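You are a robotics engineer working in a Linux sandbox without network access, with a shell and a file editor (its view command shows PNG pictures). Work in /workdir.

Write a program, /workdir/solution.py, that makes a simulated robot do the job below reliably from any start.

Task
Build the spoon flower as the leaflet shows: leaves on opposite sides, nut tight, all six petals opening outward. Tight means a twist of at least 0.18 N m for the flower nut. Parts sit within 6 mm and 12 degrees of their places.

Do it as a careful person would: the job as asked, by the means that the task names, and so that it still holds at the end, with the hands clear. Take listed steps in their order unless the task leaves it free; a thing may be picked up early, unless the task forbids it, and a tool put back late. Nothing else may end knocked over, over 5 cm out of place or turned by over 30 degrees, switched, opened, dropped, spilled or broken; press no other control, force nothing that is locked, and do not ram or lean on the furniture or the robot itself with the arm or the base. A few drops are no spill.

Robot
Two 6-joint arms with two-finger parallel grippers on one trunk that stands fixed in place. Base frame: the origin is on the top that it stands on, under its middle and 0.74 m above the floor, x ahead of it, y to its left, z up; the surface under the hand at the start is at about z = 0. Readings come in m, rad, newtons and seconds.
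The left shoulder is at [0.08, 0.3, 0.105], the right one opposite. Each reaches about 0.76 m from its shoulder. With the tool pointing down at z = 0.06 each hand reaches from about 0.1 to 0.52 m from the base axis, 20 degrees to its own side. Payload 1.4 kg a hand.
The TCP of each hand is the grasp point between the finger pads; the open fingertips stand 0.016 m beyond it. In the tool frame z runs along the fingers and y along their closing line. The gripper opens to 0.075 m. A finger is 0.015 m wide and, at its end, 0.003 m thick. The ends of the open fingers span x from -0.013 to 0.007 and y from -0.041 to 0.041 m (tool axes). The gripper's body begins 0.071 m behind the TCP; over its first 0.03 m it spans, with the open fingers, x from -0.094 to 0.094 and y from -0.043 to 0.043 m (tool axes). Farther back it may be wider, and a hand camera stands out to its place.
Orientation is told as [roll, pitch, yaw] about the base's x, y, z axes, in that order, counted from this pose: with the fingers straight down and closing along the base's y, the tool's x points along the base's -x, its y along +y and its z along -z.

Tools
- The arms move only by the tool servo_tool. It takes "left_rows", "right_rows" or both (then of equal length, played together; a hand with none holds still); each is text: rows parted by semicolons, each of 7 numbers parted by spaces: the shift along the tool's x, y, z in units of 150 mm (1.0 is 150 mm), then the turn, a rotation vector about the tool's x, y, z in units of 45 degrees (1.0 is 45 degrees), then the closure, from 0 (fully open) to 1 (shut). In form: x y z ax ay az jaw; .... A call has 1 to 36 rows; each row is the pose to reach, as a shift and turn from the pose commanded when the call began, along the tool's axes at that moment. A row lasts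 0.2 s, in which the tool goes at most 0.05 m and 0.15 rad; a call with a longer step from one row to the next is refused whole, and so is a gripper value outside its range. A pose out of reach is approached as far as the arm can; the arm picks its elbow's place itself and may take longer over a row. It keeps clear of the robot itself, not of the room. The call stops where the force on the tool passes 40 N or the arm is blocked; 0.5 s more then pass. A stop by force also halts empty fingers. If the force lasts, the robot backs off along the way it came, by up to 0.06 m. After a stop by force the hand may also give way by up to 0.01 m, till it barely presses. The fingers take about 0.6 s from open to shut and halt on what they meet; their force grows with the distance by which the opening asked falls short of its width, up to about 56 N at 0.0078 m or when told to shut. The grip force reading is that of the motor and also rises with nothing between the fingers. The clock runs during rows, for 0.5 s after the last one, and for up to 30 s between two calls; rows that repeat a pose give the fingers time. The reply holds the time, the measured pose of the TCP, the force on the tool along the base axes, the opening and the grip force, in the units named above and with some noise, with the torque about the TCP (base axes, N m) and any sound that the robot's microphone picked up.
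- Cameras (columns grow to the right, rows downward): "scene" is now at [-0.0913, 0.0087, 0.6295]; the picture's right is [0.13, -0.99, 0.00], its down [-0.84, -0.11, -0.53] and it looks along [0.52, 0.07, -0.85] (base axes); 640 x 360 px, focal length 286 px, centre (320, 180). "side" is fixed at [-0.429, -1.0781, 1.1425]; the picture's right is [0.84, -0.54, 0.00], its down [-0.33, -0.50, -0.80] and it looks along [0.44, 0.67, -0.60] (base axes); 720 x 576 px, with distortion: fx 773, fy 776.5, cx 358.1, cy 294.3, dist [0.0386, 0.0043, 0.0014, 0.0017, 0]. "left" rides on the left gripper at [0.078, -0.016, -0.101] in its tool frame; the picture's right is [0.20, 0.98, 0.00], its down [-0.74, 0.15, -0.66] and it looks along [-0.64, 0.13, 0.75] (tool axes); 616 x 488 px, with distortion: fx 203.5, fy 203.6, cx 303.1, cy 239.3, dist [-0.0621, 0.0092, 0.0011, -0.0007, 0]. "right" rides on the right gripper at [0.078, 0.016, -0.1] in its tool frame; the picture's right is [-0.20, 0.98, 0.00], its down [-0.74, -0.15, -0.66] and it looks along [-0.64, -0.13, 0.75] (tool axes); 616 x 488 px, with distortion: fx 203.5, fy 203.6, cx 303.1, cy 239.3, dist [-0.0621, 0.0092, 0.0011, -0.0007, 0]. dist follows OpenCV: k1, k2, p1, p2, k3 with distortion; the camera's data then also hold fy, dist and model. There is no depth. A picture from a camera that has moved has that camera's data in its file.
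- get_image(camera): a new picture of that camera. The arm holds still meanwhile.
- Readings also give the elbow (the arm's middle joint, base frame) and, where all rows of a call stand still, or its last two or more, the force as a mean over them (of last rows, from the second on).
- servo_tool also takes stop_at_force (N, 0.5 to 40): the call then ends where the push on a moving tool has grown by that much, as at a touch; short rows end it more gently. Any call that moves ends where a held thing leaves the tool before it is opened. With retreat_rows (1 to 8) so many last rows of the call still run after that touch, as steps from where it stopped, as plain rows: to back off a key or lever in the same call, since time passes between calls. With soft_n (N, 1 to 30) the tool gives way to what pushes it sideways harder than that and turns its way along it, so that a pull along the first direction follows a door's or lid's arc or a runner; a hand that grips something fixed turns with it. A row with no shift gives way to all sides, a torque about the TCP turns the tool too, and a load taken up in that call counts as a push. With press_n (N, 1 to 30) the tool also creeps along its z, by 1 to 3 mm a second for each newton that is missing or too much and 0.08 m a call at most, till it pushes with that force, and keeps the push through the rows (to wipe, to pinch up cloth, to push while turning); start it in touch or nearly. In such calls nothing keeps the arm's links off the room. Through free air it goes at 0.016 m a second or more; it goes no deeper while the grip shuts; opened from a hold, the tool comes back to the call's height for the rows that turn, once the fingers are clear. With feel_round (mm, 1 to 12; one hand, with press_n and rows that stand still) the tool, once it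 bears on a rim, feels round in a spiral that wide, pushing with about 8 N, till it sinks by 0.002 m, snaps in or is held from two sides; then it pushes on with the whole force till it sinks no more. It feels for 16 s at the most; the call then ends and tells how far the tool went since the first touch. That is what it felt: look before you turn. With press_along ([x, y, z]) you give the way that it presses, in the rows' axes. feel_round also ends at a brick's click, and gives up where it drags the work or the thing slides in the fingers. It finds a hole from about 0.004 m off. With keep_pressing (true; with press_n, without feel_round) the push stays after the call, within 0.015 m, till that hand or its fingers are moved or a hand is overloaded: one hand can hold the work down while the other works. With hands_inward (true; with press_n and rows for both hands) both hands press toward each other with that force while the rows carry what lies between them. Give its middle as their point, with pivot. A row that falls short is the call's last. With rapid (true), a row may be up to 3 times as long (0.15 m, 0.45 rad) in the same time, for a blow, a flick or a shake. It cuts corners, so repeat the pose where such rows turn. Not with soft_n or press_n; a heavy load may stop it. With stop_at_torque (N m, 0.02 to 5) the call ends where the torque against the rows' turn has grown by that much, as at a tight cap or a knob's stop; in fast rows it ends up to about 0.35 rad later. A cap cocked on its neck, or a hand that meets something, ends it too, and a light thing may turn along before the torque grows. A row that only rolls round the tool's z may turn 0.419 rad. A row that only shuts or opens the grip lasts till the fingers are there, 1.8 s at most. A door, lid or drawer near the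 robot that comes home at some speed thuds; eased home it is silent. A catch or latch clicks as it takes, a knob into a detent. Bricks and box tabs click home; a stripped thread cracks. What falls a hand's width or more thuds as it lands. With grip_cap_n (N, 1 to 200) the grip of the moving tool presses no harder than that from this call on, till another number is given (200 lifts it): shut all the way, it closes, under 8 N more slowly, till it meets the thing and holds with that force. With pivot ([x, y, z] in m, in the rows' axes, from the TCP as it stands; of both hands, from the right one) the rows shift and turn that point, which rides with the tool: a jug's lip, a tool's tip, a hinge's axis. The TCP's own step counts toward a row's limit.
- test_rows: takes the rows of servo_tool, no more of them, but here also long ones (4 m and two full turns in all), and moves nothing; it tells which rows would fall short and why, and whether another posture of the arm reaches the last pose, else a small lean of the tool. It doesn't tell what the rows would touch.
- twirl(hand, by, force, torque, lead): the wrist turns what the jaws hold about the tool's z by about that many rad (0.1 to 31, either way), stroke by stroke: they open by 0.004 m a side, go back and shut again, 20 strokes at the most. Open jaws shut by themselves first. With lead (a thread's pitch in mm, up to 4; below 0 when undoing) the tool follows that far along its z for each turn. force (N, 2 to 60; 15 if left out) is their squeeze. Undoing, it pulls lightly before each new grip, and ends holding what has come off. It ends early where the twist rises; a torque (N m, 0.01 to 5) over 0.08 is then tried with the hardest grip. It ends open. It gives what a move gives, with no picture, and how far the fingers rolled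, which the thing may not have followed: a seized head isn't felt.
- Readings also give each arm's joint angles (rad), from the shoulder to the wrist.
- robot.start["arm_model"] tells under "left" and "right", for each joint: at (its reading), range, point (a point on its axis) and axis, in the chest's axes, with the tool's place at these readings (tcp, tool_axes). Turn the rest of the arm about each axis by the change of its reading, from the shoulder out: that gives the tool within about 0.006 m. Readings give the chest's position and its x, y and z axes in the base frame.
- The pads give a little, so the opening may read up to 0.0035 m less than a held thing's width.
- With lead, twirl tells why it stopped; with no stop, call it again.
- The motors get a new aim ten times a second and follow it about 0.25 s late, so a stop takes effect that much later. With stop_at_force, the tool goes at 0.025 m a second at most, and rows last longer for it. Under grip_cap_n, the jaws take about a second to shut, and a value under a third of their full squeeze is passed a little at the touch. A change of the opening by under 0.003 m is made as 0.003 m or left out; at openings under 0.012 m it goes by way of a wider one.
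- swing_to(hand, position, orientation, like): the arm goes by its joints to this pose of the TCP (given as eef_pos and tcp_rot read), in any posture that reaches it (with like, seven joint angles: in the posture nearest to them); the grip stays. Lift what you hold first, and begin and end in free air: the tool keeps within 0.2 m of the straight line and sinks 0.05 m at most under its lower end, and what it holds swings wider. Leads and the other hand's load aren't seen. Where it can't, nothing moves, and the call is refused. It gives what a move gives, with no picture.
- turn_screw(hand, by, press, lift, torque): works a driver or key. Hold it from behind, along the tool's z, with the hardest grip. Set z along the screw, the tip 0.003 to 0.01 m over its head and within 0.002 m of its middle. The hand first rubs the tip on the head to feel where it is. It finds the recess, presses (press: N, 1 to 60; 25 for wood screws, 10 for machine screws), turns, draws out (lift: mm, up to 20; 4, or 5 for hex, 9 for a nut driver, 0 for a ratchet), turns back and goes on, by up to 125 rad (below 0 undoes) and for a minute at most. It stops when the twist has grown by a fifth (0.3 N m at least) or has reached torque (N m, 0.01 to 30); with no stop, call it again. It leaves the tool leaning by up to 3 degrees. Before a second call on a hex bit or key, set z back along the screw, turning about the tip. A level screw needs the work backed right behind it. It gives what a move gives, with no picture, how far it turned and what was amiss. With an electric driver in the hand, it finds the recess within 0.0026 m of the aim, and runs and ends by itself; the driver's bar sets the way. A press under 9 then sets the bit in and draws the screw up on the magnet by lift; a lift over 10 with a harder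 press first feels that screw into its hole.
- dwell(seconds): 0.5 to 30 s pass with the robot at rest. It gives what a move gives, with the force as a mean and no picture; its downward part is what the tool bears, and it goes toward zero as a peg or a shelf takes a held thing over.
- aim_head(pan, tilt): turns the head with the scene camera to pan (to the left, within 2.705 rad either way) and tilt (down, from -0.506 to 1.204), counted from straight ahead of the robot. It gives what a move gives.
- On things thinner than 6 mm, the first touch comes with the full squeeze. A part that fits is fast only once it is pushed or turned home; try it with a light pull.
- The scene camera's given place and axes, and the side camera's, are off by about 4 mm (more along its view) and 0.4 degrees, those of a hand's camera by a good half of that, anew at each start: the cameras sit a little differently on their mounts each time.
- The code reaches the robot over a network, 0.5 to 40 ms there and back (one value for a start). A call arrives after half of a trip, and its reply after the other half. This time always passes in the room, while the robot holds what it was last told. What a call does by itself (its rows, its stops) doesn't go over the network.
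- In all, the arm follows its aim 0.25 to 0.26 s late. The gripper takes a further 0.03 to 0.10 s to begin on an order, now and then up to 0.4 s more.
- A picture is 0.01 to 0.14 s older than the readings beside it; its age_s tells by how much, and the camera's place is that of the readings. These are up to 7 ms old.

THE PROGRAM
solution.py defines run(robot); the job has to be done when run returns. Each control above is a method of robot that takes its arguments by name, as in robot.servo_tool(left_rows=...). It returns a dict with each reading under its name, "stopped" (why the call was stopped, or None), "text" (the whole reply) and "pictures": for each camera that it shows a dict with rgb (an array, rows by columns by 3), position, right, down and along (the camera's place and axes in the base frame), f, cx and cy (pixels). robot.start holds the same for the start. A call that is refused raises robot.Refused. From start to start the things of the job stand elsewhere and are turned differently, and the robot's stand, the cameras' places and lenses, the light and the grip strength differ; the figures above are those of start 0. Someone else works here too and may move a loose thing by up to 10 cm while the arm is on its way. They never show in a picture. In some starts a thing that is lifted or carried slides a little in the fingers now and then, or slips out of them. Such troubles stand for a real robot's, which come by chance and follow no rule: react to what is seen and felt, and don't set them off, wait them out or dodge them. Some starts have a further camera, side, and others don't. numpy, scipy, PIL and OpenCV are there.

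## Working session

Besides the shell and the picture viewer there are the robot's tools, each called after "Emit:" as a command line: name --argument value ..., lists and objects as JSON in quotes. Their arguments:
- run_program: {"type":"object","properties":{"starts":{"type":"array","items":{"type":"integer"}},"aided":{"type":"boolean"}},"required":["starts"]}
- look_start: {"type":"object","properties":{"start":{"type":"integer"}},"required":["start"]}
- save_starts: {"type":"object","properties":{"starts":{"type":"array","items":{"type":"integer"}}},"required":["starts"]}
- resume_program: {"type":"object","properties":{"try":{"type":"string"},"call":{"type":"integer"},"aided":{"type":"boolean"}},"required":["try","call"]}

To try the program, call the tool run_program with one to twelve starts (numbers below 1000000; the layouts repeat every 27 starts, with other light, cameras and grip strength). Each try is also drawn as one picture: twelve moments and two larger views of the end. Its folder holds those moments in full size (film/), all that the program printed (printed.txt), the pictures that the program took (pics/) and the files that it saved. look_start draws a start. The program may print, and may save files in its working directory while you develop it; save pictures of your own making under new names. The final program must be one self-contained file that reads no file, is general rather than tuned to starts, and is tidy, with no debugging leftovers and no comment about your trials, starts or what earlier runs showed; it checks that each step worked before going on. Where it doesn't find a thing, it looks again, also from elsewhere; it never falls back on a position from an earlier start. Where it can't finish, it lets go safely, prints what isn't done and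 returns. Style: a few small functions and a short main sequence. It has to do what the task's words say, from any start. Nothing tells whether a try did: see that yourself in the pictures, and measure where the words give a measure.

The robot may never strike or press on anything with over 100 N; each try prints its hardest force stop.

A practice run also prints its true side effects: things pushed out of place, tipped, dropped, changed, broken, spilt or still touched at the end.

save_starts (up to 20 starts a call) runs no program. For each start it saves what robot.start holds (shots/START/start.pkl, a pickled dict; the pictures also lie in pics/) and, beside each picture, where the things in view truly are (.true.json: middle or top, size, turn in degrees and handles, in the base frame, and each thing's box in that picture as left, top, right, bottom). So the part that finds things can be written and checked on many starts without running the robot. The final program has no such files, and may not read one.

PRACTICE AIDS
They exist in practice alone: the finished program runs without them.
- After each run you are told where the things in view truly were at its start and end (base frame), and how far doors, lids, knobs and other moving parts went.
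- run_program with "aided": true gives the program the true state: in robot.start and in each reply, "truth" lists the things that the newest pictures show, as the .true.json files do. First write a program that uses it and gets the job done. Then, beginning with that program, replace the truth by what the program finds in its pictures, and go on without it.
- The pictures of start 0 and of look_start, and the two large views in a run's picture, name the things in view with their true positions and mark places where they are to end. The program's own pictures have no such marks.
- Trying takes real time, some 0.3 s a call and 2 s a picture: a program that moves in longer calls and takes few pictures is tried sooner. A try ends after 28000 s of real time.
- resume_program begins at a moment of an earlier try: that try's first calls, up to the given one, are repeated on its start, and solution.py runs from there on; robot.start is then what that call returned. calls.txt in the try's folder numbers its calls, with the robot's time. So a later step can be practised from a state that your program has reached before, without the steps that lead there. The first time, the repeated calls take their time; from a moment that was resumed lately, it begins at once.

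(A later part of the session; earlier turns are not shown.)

```bash
cd /workdir; ls; wc -l src/*; cat build.py
```

```text
__pycache__
b_camera_sift.py
ba.py
build.py
cal0.pkl
cal25.pkl
core.py
crops.py
data.py
dev.py
dev2.py
dither.pkl
err25.pkl
fiterr.py
free0.pkl
free25.pkl
grip_view.py
kin.py
lib0.py
mock.py
mock2.py
mock3.py
mont.py
old
old_views.py
pics
plot.py
pulse.pkl
runs
selfcol.pkl
shapefit.py
shots
solution.py
src
start0
t1.py
t10.py
t11.py
t12.py
t13.py
t14.py
t15.py
t16.py
t17.py
t18.py
t19.py
t2.py
t20.py
t21.py
t22.py
t23.py
t24.py
t25.py
t26.py
t3.py
t4.py
t5.py
t6.py
t7.py
t8.py
t9.py
truth.py
v
viz.py
x1.py
x2.py
xlib.py
  142 src/a_base.py
   93 src/b_camera.py
  124 src/c_shapes.py
  143 src/d_fit.py
  104 src/e_arm.py
  121 src/f_room.py
  105 src/g_world.py
  118 src/h_grasp.py
  147 src/i_find.py
  200 src/j_survey.py
  144 src/k_pick.py
  198 src/l_mount.py
   47 src/m_main.py
 1686 total
import glob,sys
def text(extra=''):
    return '\n\n'.join(open(f).read() for f in sorted(glob.glob('/workdir/src/*.py')))+extra
if __name__=='__main__':
    extra=''.join('\n\n'+open(f).read() for f in sys.argv[1:])
    open('/workdir/solution.py','w').write(text(extra))
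```

```bash
cd /workdir; cat src/a_base.py src/b_camera.py src/c_shapes.py
```

```text
"""Builds the spoon flower of the leaflet."""
import contextlib
import copy
import functools
import itertools
import operator

import cv2
import numpy as np
from scipy import ndimage
from scipy.linalg import block_diag
from scipy.spatial import ConvexHull, cKDTree
from scipy.spatial.transform import Rotation

MM, DEG = 0.001, np.pi / 180
RNG = np.random.default_rng(0)


class Failed(Exception):
    """A step did not work."""


class Blocked(Failed):
    """There is no free way."""


# ---------------------------------------------------------------- poses: 4 x 4 matrices or stacks of them

def shift(x=0.0, y=0.0, z=0.0):
    xyz = np.stack(np.broadcast_arrays(x, y, z), -1)
    T = np.tile(np.eye(4), xyz.shape[:-1] + (1, 1))
    T[..., :3, 3] = xyz
    return T


def turn(axis, angle):
    i, j = {"x": (1, 2), "y": (2, 0), "z": (0, 1)}[axis]
    T = np.tile(np.eye(4), np.shape(angle) + (1, 1))
    T[..., i, i] = T[..., j, j] = np.cos(angle)
    T[..., j, i], T[..., i, j] = np.sin(angle), -np.sin(angle)
    return T


def twist(v):
    """The pose with shift v[:3] and rotation vector v[3:]."""
    T = shift(*v[:3])
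    T[:3, :3] = Rotation.from_rotvec(v[3:]).as_matrix()
    return T


def untwist(T):
    return np.r_[T[:3, 3], Rotation.from_matrix(T[:3, :3]).as_rotvec()]


def adjoint(T):
    """The matrix that turns small twists in that frame into twists in the base frame."""
    R = T[:3, :3]
    return np.block([[R, np.cross(T[:3, 3], R.T).T], [np.zeros((3, 3)), R]])


def apply(T, points):
    return np.atleast_2d(points) @ np.swapaxes(T[..., :3, :3], -1, -2) + T[..., None, :3, 3]


def unit(v):
    return v / (np.linalg.norm(v, axis=-1, keepdims=True) + 1e-12)


def wrap(angle, period=2 * np.pi):
    return (angle + period / 2) % period - period / 2


def heading(v):
    return np.arctan2(v[..., 1], v[..., 0])


inv, norm, first = np.linalg.inv, np.linalg.norm, operator.itemgetter(0)
DOWN = turn("y", np.pi)


def pointing(yaw, tilt):
    """A hand with level closing line whose fingers lean from straight down toward yaw."""
    return turn("z", yaw) @ turn("y", -np.asarray(tilt)) @ DOWN


# ---------------------------------------------------------------- kinematics

SHOULDER = {"left": np.array([0.06, 0.3, 0.105]), "right": np.array([0.06, -0.3, 0.105])}
LINKS = [shift(x=0.02), shift(z=0.264), shift(-0.06, 0, 0.245), shift(z=0.074), shift(), shift(0.044, 0, 0.1662)]
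AXES = "zyyyxz"
LOW = np.array([-2.5, -1.535, 0.55, -1.535, -1.535, -2.059])
HIGH = np.array([2.5, 2.059, 3.054, 1.535, 1.535, 2.059])


def frames(side, q):
    """The frames of the six joints and of the tool."""
    T, out = shift(*SHOULDER[side]), []
    for j in range(6):
        out.append(T @ turn(AXES[j], q[..., j]))
        T = out[-1] @ LINKS[j]
    return out + [T]


def forward(side, q):
    return frames(side, q)[-1]


def backward(side, T):
    """Joint angles for tool poses; out of reach they lie outside the limits."""
    wrist = (T @ inv(LINKS[5]))[..., :3, 3] - SHOULDER[side]
    base = heading(wrist)
    M = turn("z", -base) @ T
    pitch = wrap(np.arctan2(M[..., 0, 2], M[..., 2, 2]) - 2) + 2
    r = np.hypot(wrist[..., 0], wrist[..., 1]) - 0.02 - 0.074 * np.sin(pitch)
    z = wrist[..., 2] - 0.074 * np.cos(pitch)
    upper, fore = 0.264, np.hypot(0.245, 0.06)
    bend = np.arccos(np.clip((r * r + z * z - upper ** 2 - fore ** 2) / (2 * upper * fore), -1, 1))
    lean = np.arctan2(r, z) - np.arctan2(fore * np.sin(bend), upper + fore * np.cos(bend))
    elbow = bend + np.arctan2(0.06, 0.245)
    return np.stack([base, lean, elbow, pitch - lean - elbow, -np.arcsin(np.clip(M[..., 1, 2], -1, 1)),
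                     np.arctan2(M[..., 1, 0], M[..., 1, 1])], -1)


def slack(q):
    """How far the joints are from their limits."""
    return np.minimum(q - LOW, HIGH - q).min(-1)


def jacobian(side, q):
    """The twist of the hand for each joint."""
    return np.array([adjoint(F)[:, 3 + "xyz".index(axis)] for F, axis in zip(frames(side, q), AXES)]).T


def sag(side, q):
    """The pattern in which the joints give under the arm's weight."""
    F = frames(side, q)
    torque = np.zeros(np.shape(q))
    for mass, link, centre in (1.4, 1, (0, 0, 0.13)), (1, 2, (-0.03, 0, 0.12)), (0.8, 4, (0, 0, 0)), (0.8, 5, (0.015, 0, 0.08)):
        for j in range(1, link + 1):
            lever = apply(F[link], centre)[..., 0, :] - F[j][..., :3, 3]
            torque[..., j] -= 9.81 * mass * np.cross(F[j][..., :3, "xyz".index(AXES[j])], lever)[..., 2]
    return torque * np.array([0, 0.05, 0.1, 0.25, 0.7, 0]) * DEG
# ---------------------------------------------------------------- cameras

MOUNT = {"left": twist([0.07816, -0.01608, -0.10106, -0.59919, -0.48825, 1.30391]),
         "right": twist([0.07807, 0.01617, -0.10019, -0.51501, -0.63256, 1.68987])}
# An arm's errors: six joint zeros, six plays, the sag, six figures each for its own seat and its camera's.
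ERROR_MEAN = np.r_[np.zeros(6), np.array([0.1, 0.03, 0.04, 0.08, 0.2, 0.25]) * DEG, 1.1, 0, 0, 0, 0, -0.8 * DEG, np.zeros(7)]
ERROR_SPREAD = np.r_[np.array([0.2, 1, 1.2, 2.5, 1.6, 2.2, 0.06, 0.03, 0.04, 0.06, 0.15, 0.2]) * DEG, 0.4,
                     [20 * MM] * 3, [0.4 * DEG] * 3, [2 * MM] * 3, [0.25 * DEG] * 3]
JOINT_NOISE = np.array([0.06, 0.04, 0.05, 0.08, 0.12, 0.15]) * DEG
HOME = np.array([0, 0.431, 1.328, 1.384, 0, 0])     # in this posture the hand's place is read nearly right


def joint_errors(side, q, play):
    """The matrix that turns an arm's errors into true minus read joint angles."""
    return np.c_[np.eye(6), -np.diag(play), sag(side, q), np.zeros((6, 12))]


def hand_motion(side, q, play):
    """The matrix that turns small changes of an arm's errors into the twist of its hand."""
    seat = np.c_[np.zeros((6, 13)), adjoint(shift(*SHOULDER[side])), np.zeros((6, 6))]
    return jacobian(side, q) @ joint_errors(side, q, play) + seat


def error_weight(side):
    """The inverse covariance of an arm's errors."""
    at_home = (adjoint(shift(*-forward(side, HOME)[:3, 3])) @ hand_motion(side, HOME, np.zeros(6)))[:3] / (3 * MM)
    return np.diag(ERROR_SPREAD ** -2) + at_home.T @ at_home


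class View:
    """A picture and the pose of its camera."""

    def __init__(self, picture, arm, robot_balls):
        self.rgb, self.arm = picture["rgb"], arm
        self.f = np.array([picture["f"], picture.get("fy", picture["f"])])
        self.centre = np.array([picture["cx"], picture["cy"]])
        self.dist = np.array(picture.get("dist", np.zeros(5)), float)
        self.T = shift(*picture["position"])
        self.T[:3, :3] = Rotation.from_matrix(np.c_[picture["right"], picture["down"], picture["along"]]).as_matrix()
        if arm:
            self.q = backward(arm.side, self.T @ inv(MOUNT[arm.side]))
            self.play, self.gap, self.noise = arm.play, arm.gap, np.zeros(6)
            self.place()
        self.open = self.past_robot(robot_balls)

    def past_robot(self, balls):
        """The mask of the pixels in which the robot is not in the way."""
        rows, columns = np.mgrid[2:self.rgb.shape[0]:4, 2:self.rgb.shape[1]:4]
        reach = balls[:, :3] - self.eye
        ahead = self.rays(np.c_[columns.ravel(), rows.ravel()]) @ reach.T
        free = (ahead < np.sqrt(np.maximum((reach ** 2).sum(1) - balls[:, 3] ** 2, 0))).all(1)
        mask = cv2.resize(free.reshape(rows.shape).astype(np.uint8), self.rgb.shape[1::-1])
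        for solid in hand_solids(self.gap) if self.arm else []:
            cv2.fillConvexPoly(mask, cv2.convexHull(self.project(apply(self.hand, solid.points)).astype(np.int32)), 0)
        return cv2.erode(mask, np.ones((7, 7)), borderValue=0)

    def place(self):
        errors = joint_errors(self.arm.side, self.q, self.play) @ self.arm.errors
        self.hand = self.arm.base @ forward(self.arm.side, self.q + errors + self.noise)
        self.T = self.hand @ self.arm.mount()

    def motion(self):
        """How the camera moves with its arm's errors and with the noise of its own joint angles."""
        return np.c_[hand_motion(self.arm.side, self.q, self.play)[:, :-6], adjoint(self.T), jacobian(self.arm.side, self.q)]

    @property
    def eye(self):
        return self.T[:3, 3]

    def project(self, points):
        """Pixels of points; those behind the camera land outside the picture."""
        P = (points - self.eye) @ self.T[:3, :3]
        z = np.maximum(P[..., 2], 1e-4)
        x, y = np.clip(P[..., 0] / z, -2.5, 2.5), np.clip(P[..., 1] / z, -2.5, 2.5)
        k1, k2, p1, p2, k3 = self.dist
        r = x * x + y * y
        return np.stack([x * k + 2 * p1 * x * y + p2 * (r + 2 * x * x),
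                         y * k + 2 * p2 * x * y + p1 * (r + 2 * y * y)], -1) * self.f + self.centre

    def flat(self, pixels):
        """Pixels as undistorted points at unit depth."""
        points = ((pixels - self.centre) / self.f).reshape(-1, 1, 2)
        return cv2.undistortPointsIter(points, np.eye(3), self.dist, None, None, (3, 30, 1e-9))[:, 0]

    def rays(self, pixels):
        return unit(np.c_[self.flat(pixels), np.ones(len(pixels))]) @ self.T[:3, :3].T

    def inside(self, pixels, border=3):
        return ((pixels > border) & (pixels < np.array(self.rgb.shape[1::-1]) - 1 - border)).all(-1)

    def shows(self, pixels):
        return sample(self.open, pixels) > 0
# ---------------------------------------------------------------- shapes, in millimetres

def thin(points, pitch):
    return points[np.unique(np.round(points / pitch), axis=0, return_index=True)[1]]


class Solid:
    """A convex body with points along its edges."""

    def __init__(self, points, pitch=2.0):
        self.points = np.asarray(points, float) * MM
        hull = ConvexHull(self.points)
        self.planes = np.unique(hull.equations.round(7), axis=0)
        rows = []
        for a, (corners, neighbours) in enumerate(zip(hull.simplices, hull.neighbors)):
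            for k, b in enumerate(neighbours):
                if a < b and hull.equations[a, :3] @ hull.equations[b, :3] < 0.99999:
                    p, q = self.points[np.delete(corners, k)]
                    if np.cross(*hull.equations[[a, b], :3]) @ (q - p) < 0:
                        p, q = q, p
                    n = max(1, round(norm(q - p) / (pitch * MM)))
                    rows += [(p + (q - p) * (i + 0.5) / n, unit(q - p), *hull.equations[[a, b], :3]) for i in range(n)]
        self.edges = np.array(rows)

    def skin(self, pitch=2.5 * MM):
        """Points all over the surface."""
        points = []
        for corners in self.points[ConvexHull(self.points).simplices]:
            n = int(norm(corners - np.roll(corners, 1, 0), axis=1).max() / pitch) + 1
            points.append(np.array([(i, j, n - i - j) for i in range(n + 1) for j in range(n + 1 - i)]) / n @ corners)
        return thin(np.vstack(points), pitch)

    def hides(self, eye, points, margin):
        """Which of the points lie behind this body, grown by the margin."""
        height = self.planes[:, :3] @ eye + self.planes[:, 3] - margin
        rate = (points - eye) @ self.planes[:, :3].T
        with np.errstate(divide="ignore", invalid="ignore"):
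            t = -height / rate
        return np.where(rate < 0, t, 0).max(1) < np.where(rate >= 0, t, 1).min(1).clip(max=1)


def box(x, y, z):
    return np.array(list(itertools.product(x, y, z)), float)


def ring(radius, z, n=24, phase=0.0):
    angle = phase + np.arange(n) * 2 * np.pi / n
    return np.c_[radius * np.cos(angle), radius * np.sin(angle), np.full(n, z)]


def drum(radius, low, high, n=24, phase=0.0):
    return np.r_[ring(radius, low, n, phase), ring(radius, high, n, phase)]


FINGER = np.array([(6.5, 0, 16), (-8.5, 0, 16), (6.5, 3, 16), (-8.5, 3, 16), (6.5, 0, -70), (6.5, 23, -70),
                   (-85, 0, -70), (-85, 23, -70)], float)
PALM = Solid(box((-105, 5), (-45, 45), (-110, -68)), 20)
WRIST = Solid(drum(31, -200, -105, 12) - [44, 0, 0], 20)


@functools.lru_cache(64)
def hand_solids(gap):
    finger = FINGER + [0, gap / 2 / MM, 0]
    return [Solid(finger, 20), Solid(finger * [1, -1, 1], 20), PALM, WRIST]


class Shape:
    """A thing: convex solids and the rims of the holes in their tops."""

    def __init__(self, solids, rims=()):
        self.solids, self.rims = [Solid(points) for points in solids], list(rims)
        self.points = np.vstack([s.points for s in self.solids])
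        lids = [Solid(np.r_[rim, rim - [0, 0, 10]], 1.5).edges for rim in rims]
        self.middle = (self.points.min(0) + self.points.max(0)) / 2
        self.skin = np.vstack([s.skin() for s in self.solids])
        self.edges = np.vstack([s.edges for s in self.solids] + [e[(abs(e[:, 1, 2]) < 0.5) & (e[:, 0, 2] > e[:, 0, 2].mean())]
                                                                 for e in lids])

    def near(self, point, radius):
        """The same with only the edges around that point."""
        piece = copy.copy(self)
        piece.edges = self.edges[norm(self.edges[:, 0] - point, axis=1) < radius]
        return piece


def bar(p, q, width, thickness):
    """A bar between two points (x, z)."""
    across = unit(np.array([q[1] - p[1], 0, p[0] - q[0]])) * thickness / 2
    return [np.array([x, y, z]) + side * across for x, z in (p, q) for y in (-width / 2, width / 2) for side in (-1, 1)]


def bowl(frame, length, width, egg):
    """A spoon's bowl with its rim in the frame's x-y plane."""
    x, y, _ = ring(1, 0, 36).T
    rim = np.c_[x * length / 2, y * width / 2 * (1 - egg * x), 0 * x]
    return apply(frame, np.vstack([rim * k - [0, 0, 7 * (1 - k * k)] for k in (1, 0.75, 0.4)]) * MM) / MM


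def hexagon(radius, low, high):
    """A six-sided prism with a flat toward x."""
    return drum(radius, low, high, 6, np.pi / 6)


def six(points):
    return list(apply(turn("z", np.arange(6) * np.pi / 3), points))


BOWLS = {"leaf": shift(0.059, 0, 0.029) @ turn("y", -32.6 * DEG), "petal": shift(0.0239, 0, 0.0533) @ turn("y", -51.2 * DEG)}
PEGS = (-110, -55), (-110, 0), (-110, 55), (-50, 55), (20, 55), (100, -45), (100, 40)
SHAPES = {
    "stand": Shape([np.r_[drum(55, 0, 16, 48), ring(52, 20, 48)], hexagon(4.65, 20, 169), np.r_[drum(3.9, 169, 188), ring(3, 189)]]),
    "petal board": Shape([box((-135, 135), (-75, 75), (1.5, 9))]
                         + [box((x - 3, x + 3), (y - 5, y + 5), (10, 22.5)) for x in (-105, -15, 75) for y in (-40, 40)]),
    "stem board": Shape([box((-140, 140), (-85, 85), (1.5, 9))] + [box((x - 12, x + 12), (23, 31), (10, 19.5)) for x in (-50, 20)]
                        + [drum(3.5, 10, 22, 12) + [x, y, 0] for x, y in PEGS]),
    "sleeve": Shape([drum(8, 0, 36)], [ring(5.2, 36)]),
    "leaf": Shape([hexagon(10.4, 0, 12), bar((9, 3), (32.5, 15), 6, 3), bowl(BOWLS["leaf"], 62, 36, 0.18)],
                  [ring(4.8, 12, 6, np.pi / 6)]),
    "holder": Shape([drum(26, 0, 4.3, 36), hexagon(12.5, 4, 18)] + six(box((17.4, 23.6), (-5, 5), (4, 18))),
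                    [ring(4.8, 18, 6, np.pi / 6)] + six(box((19.3, 21.7), (-3.2, 3.2), (18,)))),
    "disc": Shape([drum(15, 0, 8, 36)], [ring(4.5, 8)]),
    "nut": Shape([drum(7.8, 0, 13), np.r_[drum(12.5, 14, 25), drum(11.5, 13, 26)]], [ring(4, 26)]),
    "petal": Shape([box((-1.1, 1.1), (-3, 3), (0, 24)), bar((0, 24), (7.2, 33.2), 6, 2), bowl(BOWLS["petal"], 57, 37, 0.15)]),
}
```

```bash
cd /workdir; cat src/d_fit.py src/e_arm.py src/f_room.py
```

```text
# ---------------------------------------------------------------- fitting shapes to the edges in pictures

def tones(view):
    """Lightness and two colour channels, all independent of the exposure."""
    if not hasattr(view, "tones"):
        log = np.log(cv2.GaussianBlur(view.rgb.astype(np.float32), (0, 0), 0.7) + 12)
        r, g, b = cv2.split(log)
        colour = cv2.GaussianBlur(np.dstack([2 * (r - g), r + g - 2 * b]), (0, 0), 0.6)
        view.tones = np.dstack([(r + 2 * g + b) / 4, colour])
    return view.tones


def sample(image, pixels):
    flat = pixels.reshape(-1, 2).astype(np.float32)
    flat = np.pad(flat, ((0, -len(flat) % 512 or 512 * (not len(flat))), (0, 0))).reshape(-1, 512, 2)
    values = cv2.remap(image, flat, None, cv2.INTER_LINEAR, borderMode=cv2.BORDER_REPLICATE)
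    return values.reshape(flat.size // 2, -1)[:pixels.size // 2].reshape(pixels.shape[:-1] + image.shape[2:])


def outline(shape, T, view, screens=()):
    """Points (in the shape's frame) of the edges that the view shows, and their outward normals in the picture."""
    eye = apply(inv(T), view.eye)[0]
    point, along, left, right = np.swapaxes(shape.edges, 0, 1)
    a, b = ((eye - point) * left).sum(1) > 0, ((eye - point) * right).sum(1) > 0
    keep = (a != b) | (a & b & ((left * right).sum(1) < 0.7))
    point, along = point[keep], along[keep] * np.where(a[keep], -1, 1)[:, None]
    keep = view.inside(view.project(apply(T, point)))
    for solid in shape.solids:
        keep &= ~solid.hides(eye, point, -0.1 * MM)
    for solids, S in list(screens) + ([(hand_solids(view.gap), view.hand)] if view.arm else []):
        for solid in solids:
            keep &= ~solid.hides(apply(inv(S), view.eye)[0], apply(inv(S) @ T, point), 0.8 * MM)
    point, along = point[keep], along[keep]
    step = view.project(apply(T, point + along * MM)) - view.project(apply(T, point))
    return point, unit(step)[:, ::-1] * [1, -1]


def slopes(view, pixels, normals, reach):
    """Offsets along the normals, and how sharply the tone changes there."""
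    offsets = np.arange(-reach - 1, reach + 1.01, 0.5)
    strip = sample(tones(view), pixels[:, None] + offsets[:, None] * normals[:, None])
    return offsets[1:-1], norm(strip[:, 2:] - strip[:, :-2], axis=-1)


def nearest_edges(view, pixels, normals, reach):
    """How far along its normal each pixel is from an edge, and how clear that edge is (0 to 1)."""
    offsets, slope = slopes(view, pixels, normals, reach)
    peak = (slope[:, 1:-1] >= slope[:, :-2]) & (slope[:, 1:-1] >= slope[:, 2:])
    merit = peak * np.sqrt(slope[:, 1:-1]) * np.exp(-0.7 * (offsets[1:-1] / reach) ** 2)
    i, k = np.arange(len(pixels)), merit.argmax(1) + 1
    before, at, after = slope[i, k - 1], slope[i, k], slope[i, k + 1]
    between = np.clip(0.5 * (before - after) / (before - 2 * at + after - 1e-9), -0.5, 0.5)
    return offsets[k] + 0.5 * between, peak[i, k - 1] * at ** 2 / (at ** 2 + 0.04 ** 2)


def shifted_edges(view, pixels, normals, reach):
    """The same for the one shift of all the pixels that lays them best on edges."""
    offsets, slope = slopes(view, pixels, normals, reach)
    shifts = np.mgrid[-reach:reach + 1, -reach:reach + 1].reshape(2, -1)
    miss = normals @ shifts[:, norm(shifts, axis=0) <= reach]
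    met = np.take_along_axis(slope / (slope + 0.06), np.round(2 * (miss - offsets[0])).astype(int), 1)
    best = (met - 0.1 * (miss / reach) ** 2).sum(0).argmax()
    return miss[:, best], met[:, best]


def colour_edges(view, pixels, outward, reach, colour):
    """The same for the edges at which that colour ends."""
    width = 5 if reach > 15 else 3
    offsets = np.arange(-reach - width, reach + width + 1)
    strip = sample(view.colours, (pixels[:, None] + offsets[:, None] * outward[:, None]).round()) == list(COLOURS).index(colour)
    drop = ndimage.correlate1d(strip / width, [1] * width + [0] + [-1] * width)[:, width:-width]
    best = (drop - 0.2 * (offsets[width:-width] / reach) ** 2).argmax(1)
    return offsets[width + best], (drop[np.arange(len(best)), best] > 0.7) * view.shows(pixels) * 0.3


def evidence(shape, T, view, reach, screens=(), colour=None):
    """Normal equations for the twist that takes the shape's edges to those in the picture, and how well each is met."""
    points, normals = outline(shape, T, view, screens)
    points = apply(T, points)
    pixels = view.project(points)
    if reach > 5 and colour and hasattr(view, "colours"):
        miss, clear = colour_edges(view, pixels, normals, reach, colour)
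    else:
        miss, clear = (shifted_edges if reach > 5 else nearest_edges)(view, pixels, normals, reach)
    pull = ((view.project(points + 1e-5 * np.eye(3)[:, None]) - pixels) * normals).sum(-1).T / 1e-5
    J = np.c_[pull, np.cross(points, pull)]
    density = min(1, view.f[0] * 2 * MM / norm(T[:3, 3] - view.eye))
    trust = density * clear / (1 + (miss / (0.35 * reach)) ** 2) ** 2 / (0.4 * reach) ** 2
    return J.T @ (J * trust[:, None]), J.T @ (trust * miss), clear * np.exp(-0.5 * (miss / 0.6) ** 2)


def fit(shape, T, views, spread, reaches=(4, 3, 2, 2, 1.5, 1.5), screens=(), loose=0.7 * MM, colour=None, frame=None):
    """Refines a pose. The spread tells how far it may move along and about the frame's axes, or else its own.
    Each camera may be off by loose across its ray, and by more along it, since a thing's size tells little of
    its distance. Returns the pose and how well each of its edge points is met."""
    start, offsets, middle = T, np.zeros((len(views), 3)), apply(T, shape.edges[:, 0].mean(0))[0]
    axes = adjoint(np.eye(4) if frame is None else inv(T) @ frame) * spread
    doubts = [loose ** 2 * np.eye(3) + np.outer(ray, ray) * 0.05 ** 2 for ray in [middle - view.eye for view in views]]
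    weight = inv(block_diag(axes @ axes.T, *doubts))
    for reach in reaches:
        H, g, found = weight.copy(), -weight @ np.r_[untwist(inv(start) @ T), offsets.ravel()], [np.zeros(1)]
        for k, view in enumerate(views):
            seen = shift(*offsets[k]) @ T
            A, b, met = evidence(shape, seen, view, reach, screens, colour)
            M = np.c_[adjoint(seen), np.kron(np.eye(len(views))[k], np.eye(6, 3))]
            H, g, found = H + M.T @ A @ M, g + M.T @ b, found + [met]
        change = np.linalg.solve(H, g)
        T, offsets = T @ twist(change[:6]), offsets + change[6:].reshape(-1, 3)
    return T, np.concatenate(found)


def best_fit(shape, starts, views, spread, *more, **options):
    """The best of the fits from several poses."""
    return max((fit(shape, T, views, spread, *more, **options) for T in starts), key=lambda each: (each[1] - 0.25).sum())


def calibrate(arms, views, things, reaches):
    """Adjusts the arms' errors and the things' poses together till all pictures agree."""
    starts = [thing.T for thing in things]
    blocks = [error_weight(arm.side) for arm in arms] + [np.diag(JOINT_NOISE ** -2)] * len(views)
    blocks += [np.diag(thing.spread ** -2) for thing in things]
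    weight, cuts = block_diag(*blocks), np.cumsum([len(block) for block in blocks])[:-1]
    column = dict(zip([*arms, *views, *things], np.split(np.arange(len(weight)), cuts)))
    for reach in reaches:
        state = np.concatenate([arm.errors - ERROR_MEAN for arm in arms] + [view.noise for view in views]
                               + [untwist(inv(start) @ thing.T) for start, thing in zip(starts, things)])
        H, g = weight.copy(), -weight @ state
        for view in views:
            motion = view.motion()
            for thing in things:
                if norm(thing.middle - view.eye) < 0.55:
                    A, b, _ = evidence(thing.shape, thing.T, view, reach, colour=KINDS[thing.kind][0])
                    M, k = np.c_[-motion, adjoint(thing.T)], np.r_[column[view.arm], column[view], column[thing]]
                    H[np.ix_(k, k)] += M.T @ A @ M
                    g[k] += M.T @ b
        change = np.linalg.solve(H, g)
        for arm in arms:
            arm.errors = arm.errors + change[column[arm]]
        for view in views:
            view.noise = view.noise + change[column[view]]
            view.place()
        for thing in things:
            thing.T = thing.T @ twist(change[column[thing]])
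# ---------------------------------------------------------------- arms

WIGGLE = np.array([0.4, 0.42, -0.7, 0.8, 0.8, 0.8]) * DEG   # twice this, to and fro, just frees the joints from friction


class Arm:
    """An arm, with the model that turns its readings into true poses."""

    def __init__(self, robot, side):
        self.robot, self.side = robot, side
        self.errors, self.play = ERROR_MEAN.copy(), np.zeros(6)
        self.q, self.jaw, self.bias = None, 0.0, np.zeros(6)
        self.read(robot.start)
        self.resume()

    def read(self, reply):
        T = shift(*reply[self.side + "_eef_pos"])
        T[:3, :3] = Rotation.from_euler("xyz", reply[self.side + "_tcp_rot"]).as_matrix()
        q = backward(self.side, T @ DOWN)
        if self.q is not None:
            self.play = np.clip(self.play + np.where(abs(q - self.q) > 0.1 * DEG, q - self.q, 0) / (0.25 * DEG), -1, 1)
        self.q, self.gap, self.reply = q, reply[self.side + "_finger_gap"], reply

    def resume(self):
        """Makes the present pose the commanded one."""
        self.command = forward(self.side, self.q)
        angles = Rotation.from_matrix((self.command @ DOWN)[:3, :3]).as_euler("xyz")
        self.read(self.robot.swing_to(hand=self.side, position=self.command[:3, 3].tolist(), orientation=angles.tolist()))

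    @property
    def base(self):
        return shift(*SHOULDER[self.side]) @ twist(self.errors[13:19]) @ shift(*-SHOULDER[self.side])

    def mount(self):
        return MOUNT[self.side] @ twist(self.errors[-6:])

    def offsets(self, q):
        return self.errors[:6] - self.errors[6:12] * self.play + self.errors[12] * sag(self.side, q)

    def true(self, q):
        return self.base @ forward(self.side, q + self.offsets(q))

    @property
    def pose(self):
        return self.true(self.q)

    def joints(self, T):
        """The readings at which the hand has that true pose."""
        q = backward(self.side, inv(self.base) @ T)
        return q - self.offsets(q - self.errors[:6])

    def send(self, path, **options):
        """Commands one set of joint angles a row."""
        for at in range(0, len(path), 36):
            poses = forward(self.side, np.array(path[at:at + 36]))
            rows = [np.r_[untwist(T) / np.repeat([0.15, np.pi / 4], 3), self.jaw] for T in inv(self.command) @ poses]
            text = "; ".join(" ".join(f"{x:.7f}" for x in row) for row in rows)
            self.read(self.robot.servo_tool(**{self.side + "_rows": text}, **options))
            self.command = poses[-1]
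            if self.reply["stopped"] or any("out of reach" in key for key in self.reply):
                reason = self.reply["stopped"] or "out of reach"
                self.resume()
                raise Failed(f"the {self.side} arm stopped: {reason}")

    def steps(self, path, stride=1.0):
        """The way through these joint angles, cut into rows."""
        rows, last = [], backward(self.side, self.command)
        for q in path:
            T = forward(self.side, np.linspace(last, q, 12))
            moves = np.array([untwist(step) for step in inv(T[:-1]) @ T[1:]])
            size = 11 * max(norm(moves[:, :3], axis=1).max() / 0.04, norm(moves[:, 3:], axis=1).max() / 0.125)
            rows += list(np.linspace(last, q, max(1, int(np.ceil(size / stride))) + 1)[1:])
            last = q
        return rows

    def travel(self, path, stride=1.0):
        self.send(self.steps(path, stride) + [path[-1]] * 2)

    def wiggle(self, path, strength=2.3, fade=4):
        """Follows the path with a slight tremble, which frees the joints from friction and then dies away."""
        sizes = np.r_[np.full(len(path), strength), np.linspace(strength, 1.4, fade + 1)[1:], 0]
        path = np.array(list(path) + [path[-1]] * (fade + 1))
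        size = WIGGLE + [0, abs(sag(self.side, path[-1])[1]), 0, 0, 0, 0]     # a loaded shoulder has more friction
        self.send(path - self.bias + np.outer(sizes * (-1) ** np.arange(len(sizes)), size), rapid=True)

    def settle(self, T, within=0.6 * MM, tries=3):
        """Brings the hand, in free air, exactly to a pose nearby."""
        for _ in range(tries):
            q = self.joints(T)
            self.wiggle(self.steps([q], 0.3), 3.1, 10)
            self.bias = np.clip(self.bias + 0.4 * (self.q - q), -0.7 * DEG, 0.7 * DEG)
            if norm((self.pose - T)[:3, 3]) < within:
                break

    def glide(self, start, end, step=2 * MM, strength=2.3):
        """Moves the hand slowly along a straight line."""
        move = untwist(inv(start) @ end)
        n = max(2, int(np.ceil(max(norm(move[:3]) / step, norm(move[3:]) / (15 * step)))))
        self.wiggle(self.joints(np.array([start @ twist(move * (i + 1) / n) for i in range(n)])), strength)

    def grip(self, gap, force=200):
        """Opens the fingers to that gap, or for 0 shuts them with that force."""
        self.jaw = float(np.clip(1 - gap / 0.075, 0, 1))
        self.send([backward(self.side, self.command)] * (2 if gap else 6), grip_cap_n=force)
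# ---------------------------------------------------------------- keeping clear of things

def chain(p, q, radius, n):
    """Balls (x, y, z, radius) along a line, from millimetres."""
    return np.c_[np.linspace(p, q, n), np.full(n, radius)] * MM


def finger_balls():
    balls = []
    for z in (14.5, 10, 4, -3, -12, -24, -40, -58):
        radius, back = 1.5 + (16 - z) * 0.116, -8.5 - (16 - z) * 0.89
        balls.append(chain((6.5 - radius, radius, z), (back + radius, radius, z), radius, 5))
    return np.vstack(balls)


FINGER_BALLS = finger_balls()
HAND_BALLS = np.vstack([chain((-16, y, -90), (-86, y, -90), 25, 4) for y in (-25, 0, 25)]
                       + [chain((-44, 0, -125), (-44, 0, -170), 35, 2), chain((0, 0, -130), (70, 0, -130), 14, 4)])
LENS_BALL = np.array([[92, 20, -120, 24]]) * MM
LINK_BALLS = {1: chain((0, 0, 60), (0, 0, 264), 42, 5), 2: np.r_[chain((0, -18, 0), (0, 18, 0), 45, 2),
              chain((-60, 0, 50), (-60, 0, 245), 38, 5)],
              3: np.r_[chain((0, 0, 37), (0, 0, 74), 45, 2), chain((-40, 0, 74), (-70, 0, 74), 31, 2)]}
GUARD = chain((-20, -40, -90), (-20, 40, -90), 45, 2)   # the hand as the robot's own guard against collisions sees it
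TRUNK = np.vstack([chain((0, 0, 10), (0, 0, 50), 50, 2), chain((0, 0, 80), (-120, 0, 450), 30, 10)]
                  + [chain(s / MM - [0, 0, 85], s / MM, 73, 3) for s in SHOULDER.values()])


def carry(T, balls):
    centres = apply(T, balls[:, :3])
    return np.concatenate([centres, np.broadcast_to(balls[:, 3:], centres.shape[:-1] + (1,))], -1)


def hand_balls(side, gap):
    finger = FINGER_BALLS + [0, gap / 2, 0, 0]
    return np.vstack([finger, finger * [1, -1, 1, 1], HAND_BALLS, LENS_BALL * [1, 1 if side == "right" else -1, 1, 1]])


def body(arm, q, gap):
    """Balls that cover the hand, and others that cover the arm."""
    hand = arm.true(q)
    F = frames(arm.side, backward(arm.side, hand))
    links = np.concatenate([carry(F[j], balls) for j, balls in LINK_BALLS.items()], -2)
    return carry(hand, hand_balls(arm.side, gap)), links


def apart(balls, others):
    """The least distance between two sets of balls."""
    centres = norm(balls[..., :, None, :3] - others[..., None, :, :3], axis=-1)
    return (centres - balls[..., :, None, 3] - others[..., None, :, 3]).min((-1, -2))


class Space:
    """The free space of one arm, as things stand."""

    def __init__(self, arm, other, points, limits):
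        self.arm, self.tree, self.limits = arm, cKDTree(points), limits
        self.other = np.array([[0, 0, -9, 0]])
        if other:
            hand, links = body(other, other.q, other.gap)
            self.other = np.vstack([hand[:2 * len(FINGER_BALLS):7], hand[2 * len(FINGER_BALLS):], links])

    def free(self, balls):
        """How far the balls are from the things and from the bench."""
        distance = self.tree.query(balls[..., :3], distance_upper_bound=0.09)[0]
        return (np.minimum(distance, balls[..., 2]) - balls[..., 3]).min(-1)

    def clearance(self, q, gap, load=None):
        """The room left at these joint angles; all but the fingers need 8 mm more."""
        hand, links = body(self.arm, q, gap)
        fingers, bulk = np.split(hand, [2 * len(FINGER_BALLS)], -2)
        outer = np.concatenate([fingers[..., ::7, :], bulk], -2)
        whole = np.concatenate([outer, links], -2)
        inside = np.minimum(whole[..., :3] - self.limits[0], self.limits[1] - whole[..., :3]).min(-1) - whole[..., 3]
        guard = np.concatenate([outer, carry(self.arm.true(q), GUARD)], -2)
        room = [self.free(bulk), self.free(links), apart(guard, TRUNK), apart(guard, links[..., :5, :]),
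                apart(links[..., 5:, :], TRUNK), apart(whole, self.other) - 2 * MM, inside.min(-1)]
        room = np.minimum(np.min(room, 0) - 8 * MM, self.free(fingers))
        if load is not None:
            load = carry(self.arm.true(q), load)
            room = np.min([room, self.free(load), apart(load[..., ::5, :], np.r_[TRUNK, self.other])], 0)
        return np.where(slack(q) > 0, room, -1)

    def advance(self, a, b, gap, load, ends, margin):
        """How far the straight way between joint angles stays clear by the margin, or near its ends by what they have."""
        q = np.linspace(a, b, 2 + int(abs(b - a).max() / 0.04))
        tips = forward(self.arm.side, q)[:, :3, 3]
        need = np.min([np.minimum(room - MM + 12 * margin * norm(tips - tip, axis=1), margin) for tip, room in ends], 0)
        for at in range(0, len(q), 12):
            tight = np.flatnonzero(self.clearance(q[at:at + 12], gap, load) < need[at:at + 12])
            if len(tight):
                return q[max(0, at + tight[0] - 2)]
        return b

    def route(self, start, goal, gap, load=None):
        """Joint angles that lead to the goal: two trees of free ways grow, mostly upward, till they meet."""
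        side, pair = self.arm.side, np.array([start, goal])
        ends = list(zip(forward(side, pair)[:, :3, 3], self.clearance(pair, gap, load)))
        for margin in (15 * MM, 8 * MM, 2 * MM) if ends[1][1] > -8 * MM else ():
            advance = functools.partial(self.advance, gap=gap, load=load, ends=ends, margin=margin)
            trees, new = [[[start]], [[goal]]], [start]
            for attempt in range(200):
                grown, facing = trees[attempt % 2], trees[1 - attempt % 2]
                if attempt:
                    way = grown[RNG.integers(len(grown)) * RNG.integers(2)]
                    raised = shift(*RNG.normal(0, 0.02 + attempt * 5e-4, 2), RNG.uniform(0.02, 0.2)) @ forward(side, way[-1])
                    aim = np.clip(backward(side, raised) + RNG.normal(0, attempt * 3e-3, 6), LOW + 0.1, HIGH - 0.1)
                    new = way + [advance(way[-1], aim)]
                    if norm(new[-1] - way[-1]) < 0.05:
                        continue
                    grown.append(new)
                rest = min(facing, key=lambda way: norm(way[-1] - new[-1]))
                end = advance(rest[-1], new[-1])
                if end is new[-1]:
                    way = (new + rest[::-1])[::1 - 2 * (attempt % 2)]
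                    for i in range(len(way)):
                        far = next((k for k in range(len(way) - 1, i + 1, -1) if advance(way[i], way[k]) is way[k]), i + 1)
                        del way[i + 1:far]
                    return way[1:]
                if norm(end - rest[-1]) > 0.05:
                    facing.append(rest + [end])
        raise Blocked(f"no free way for the {side} arm")
```

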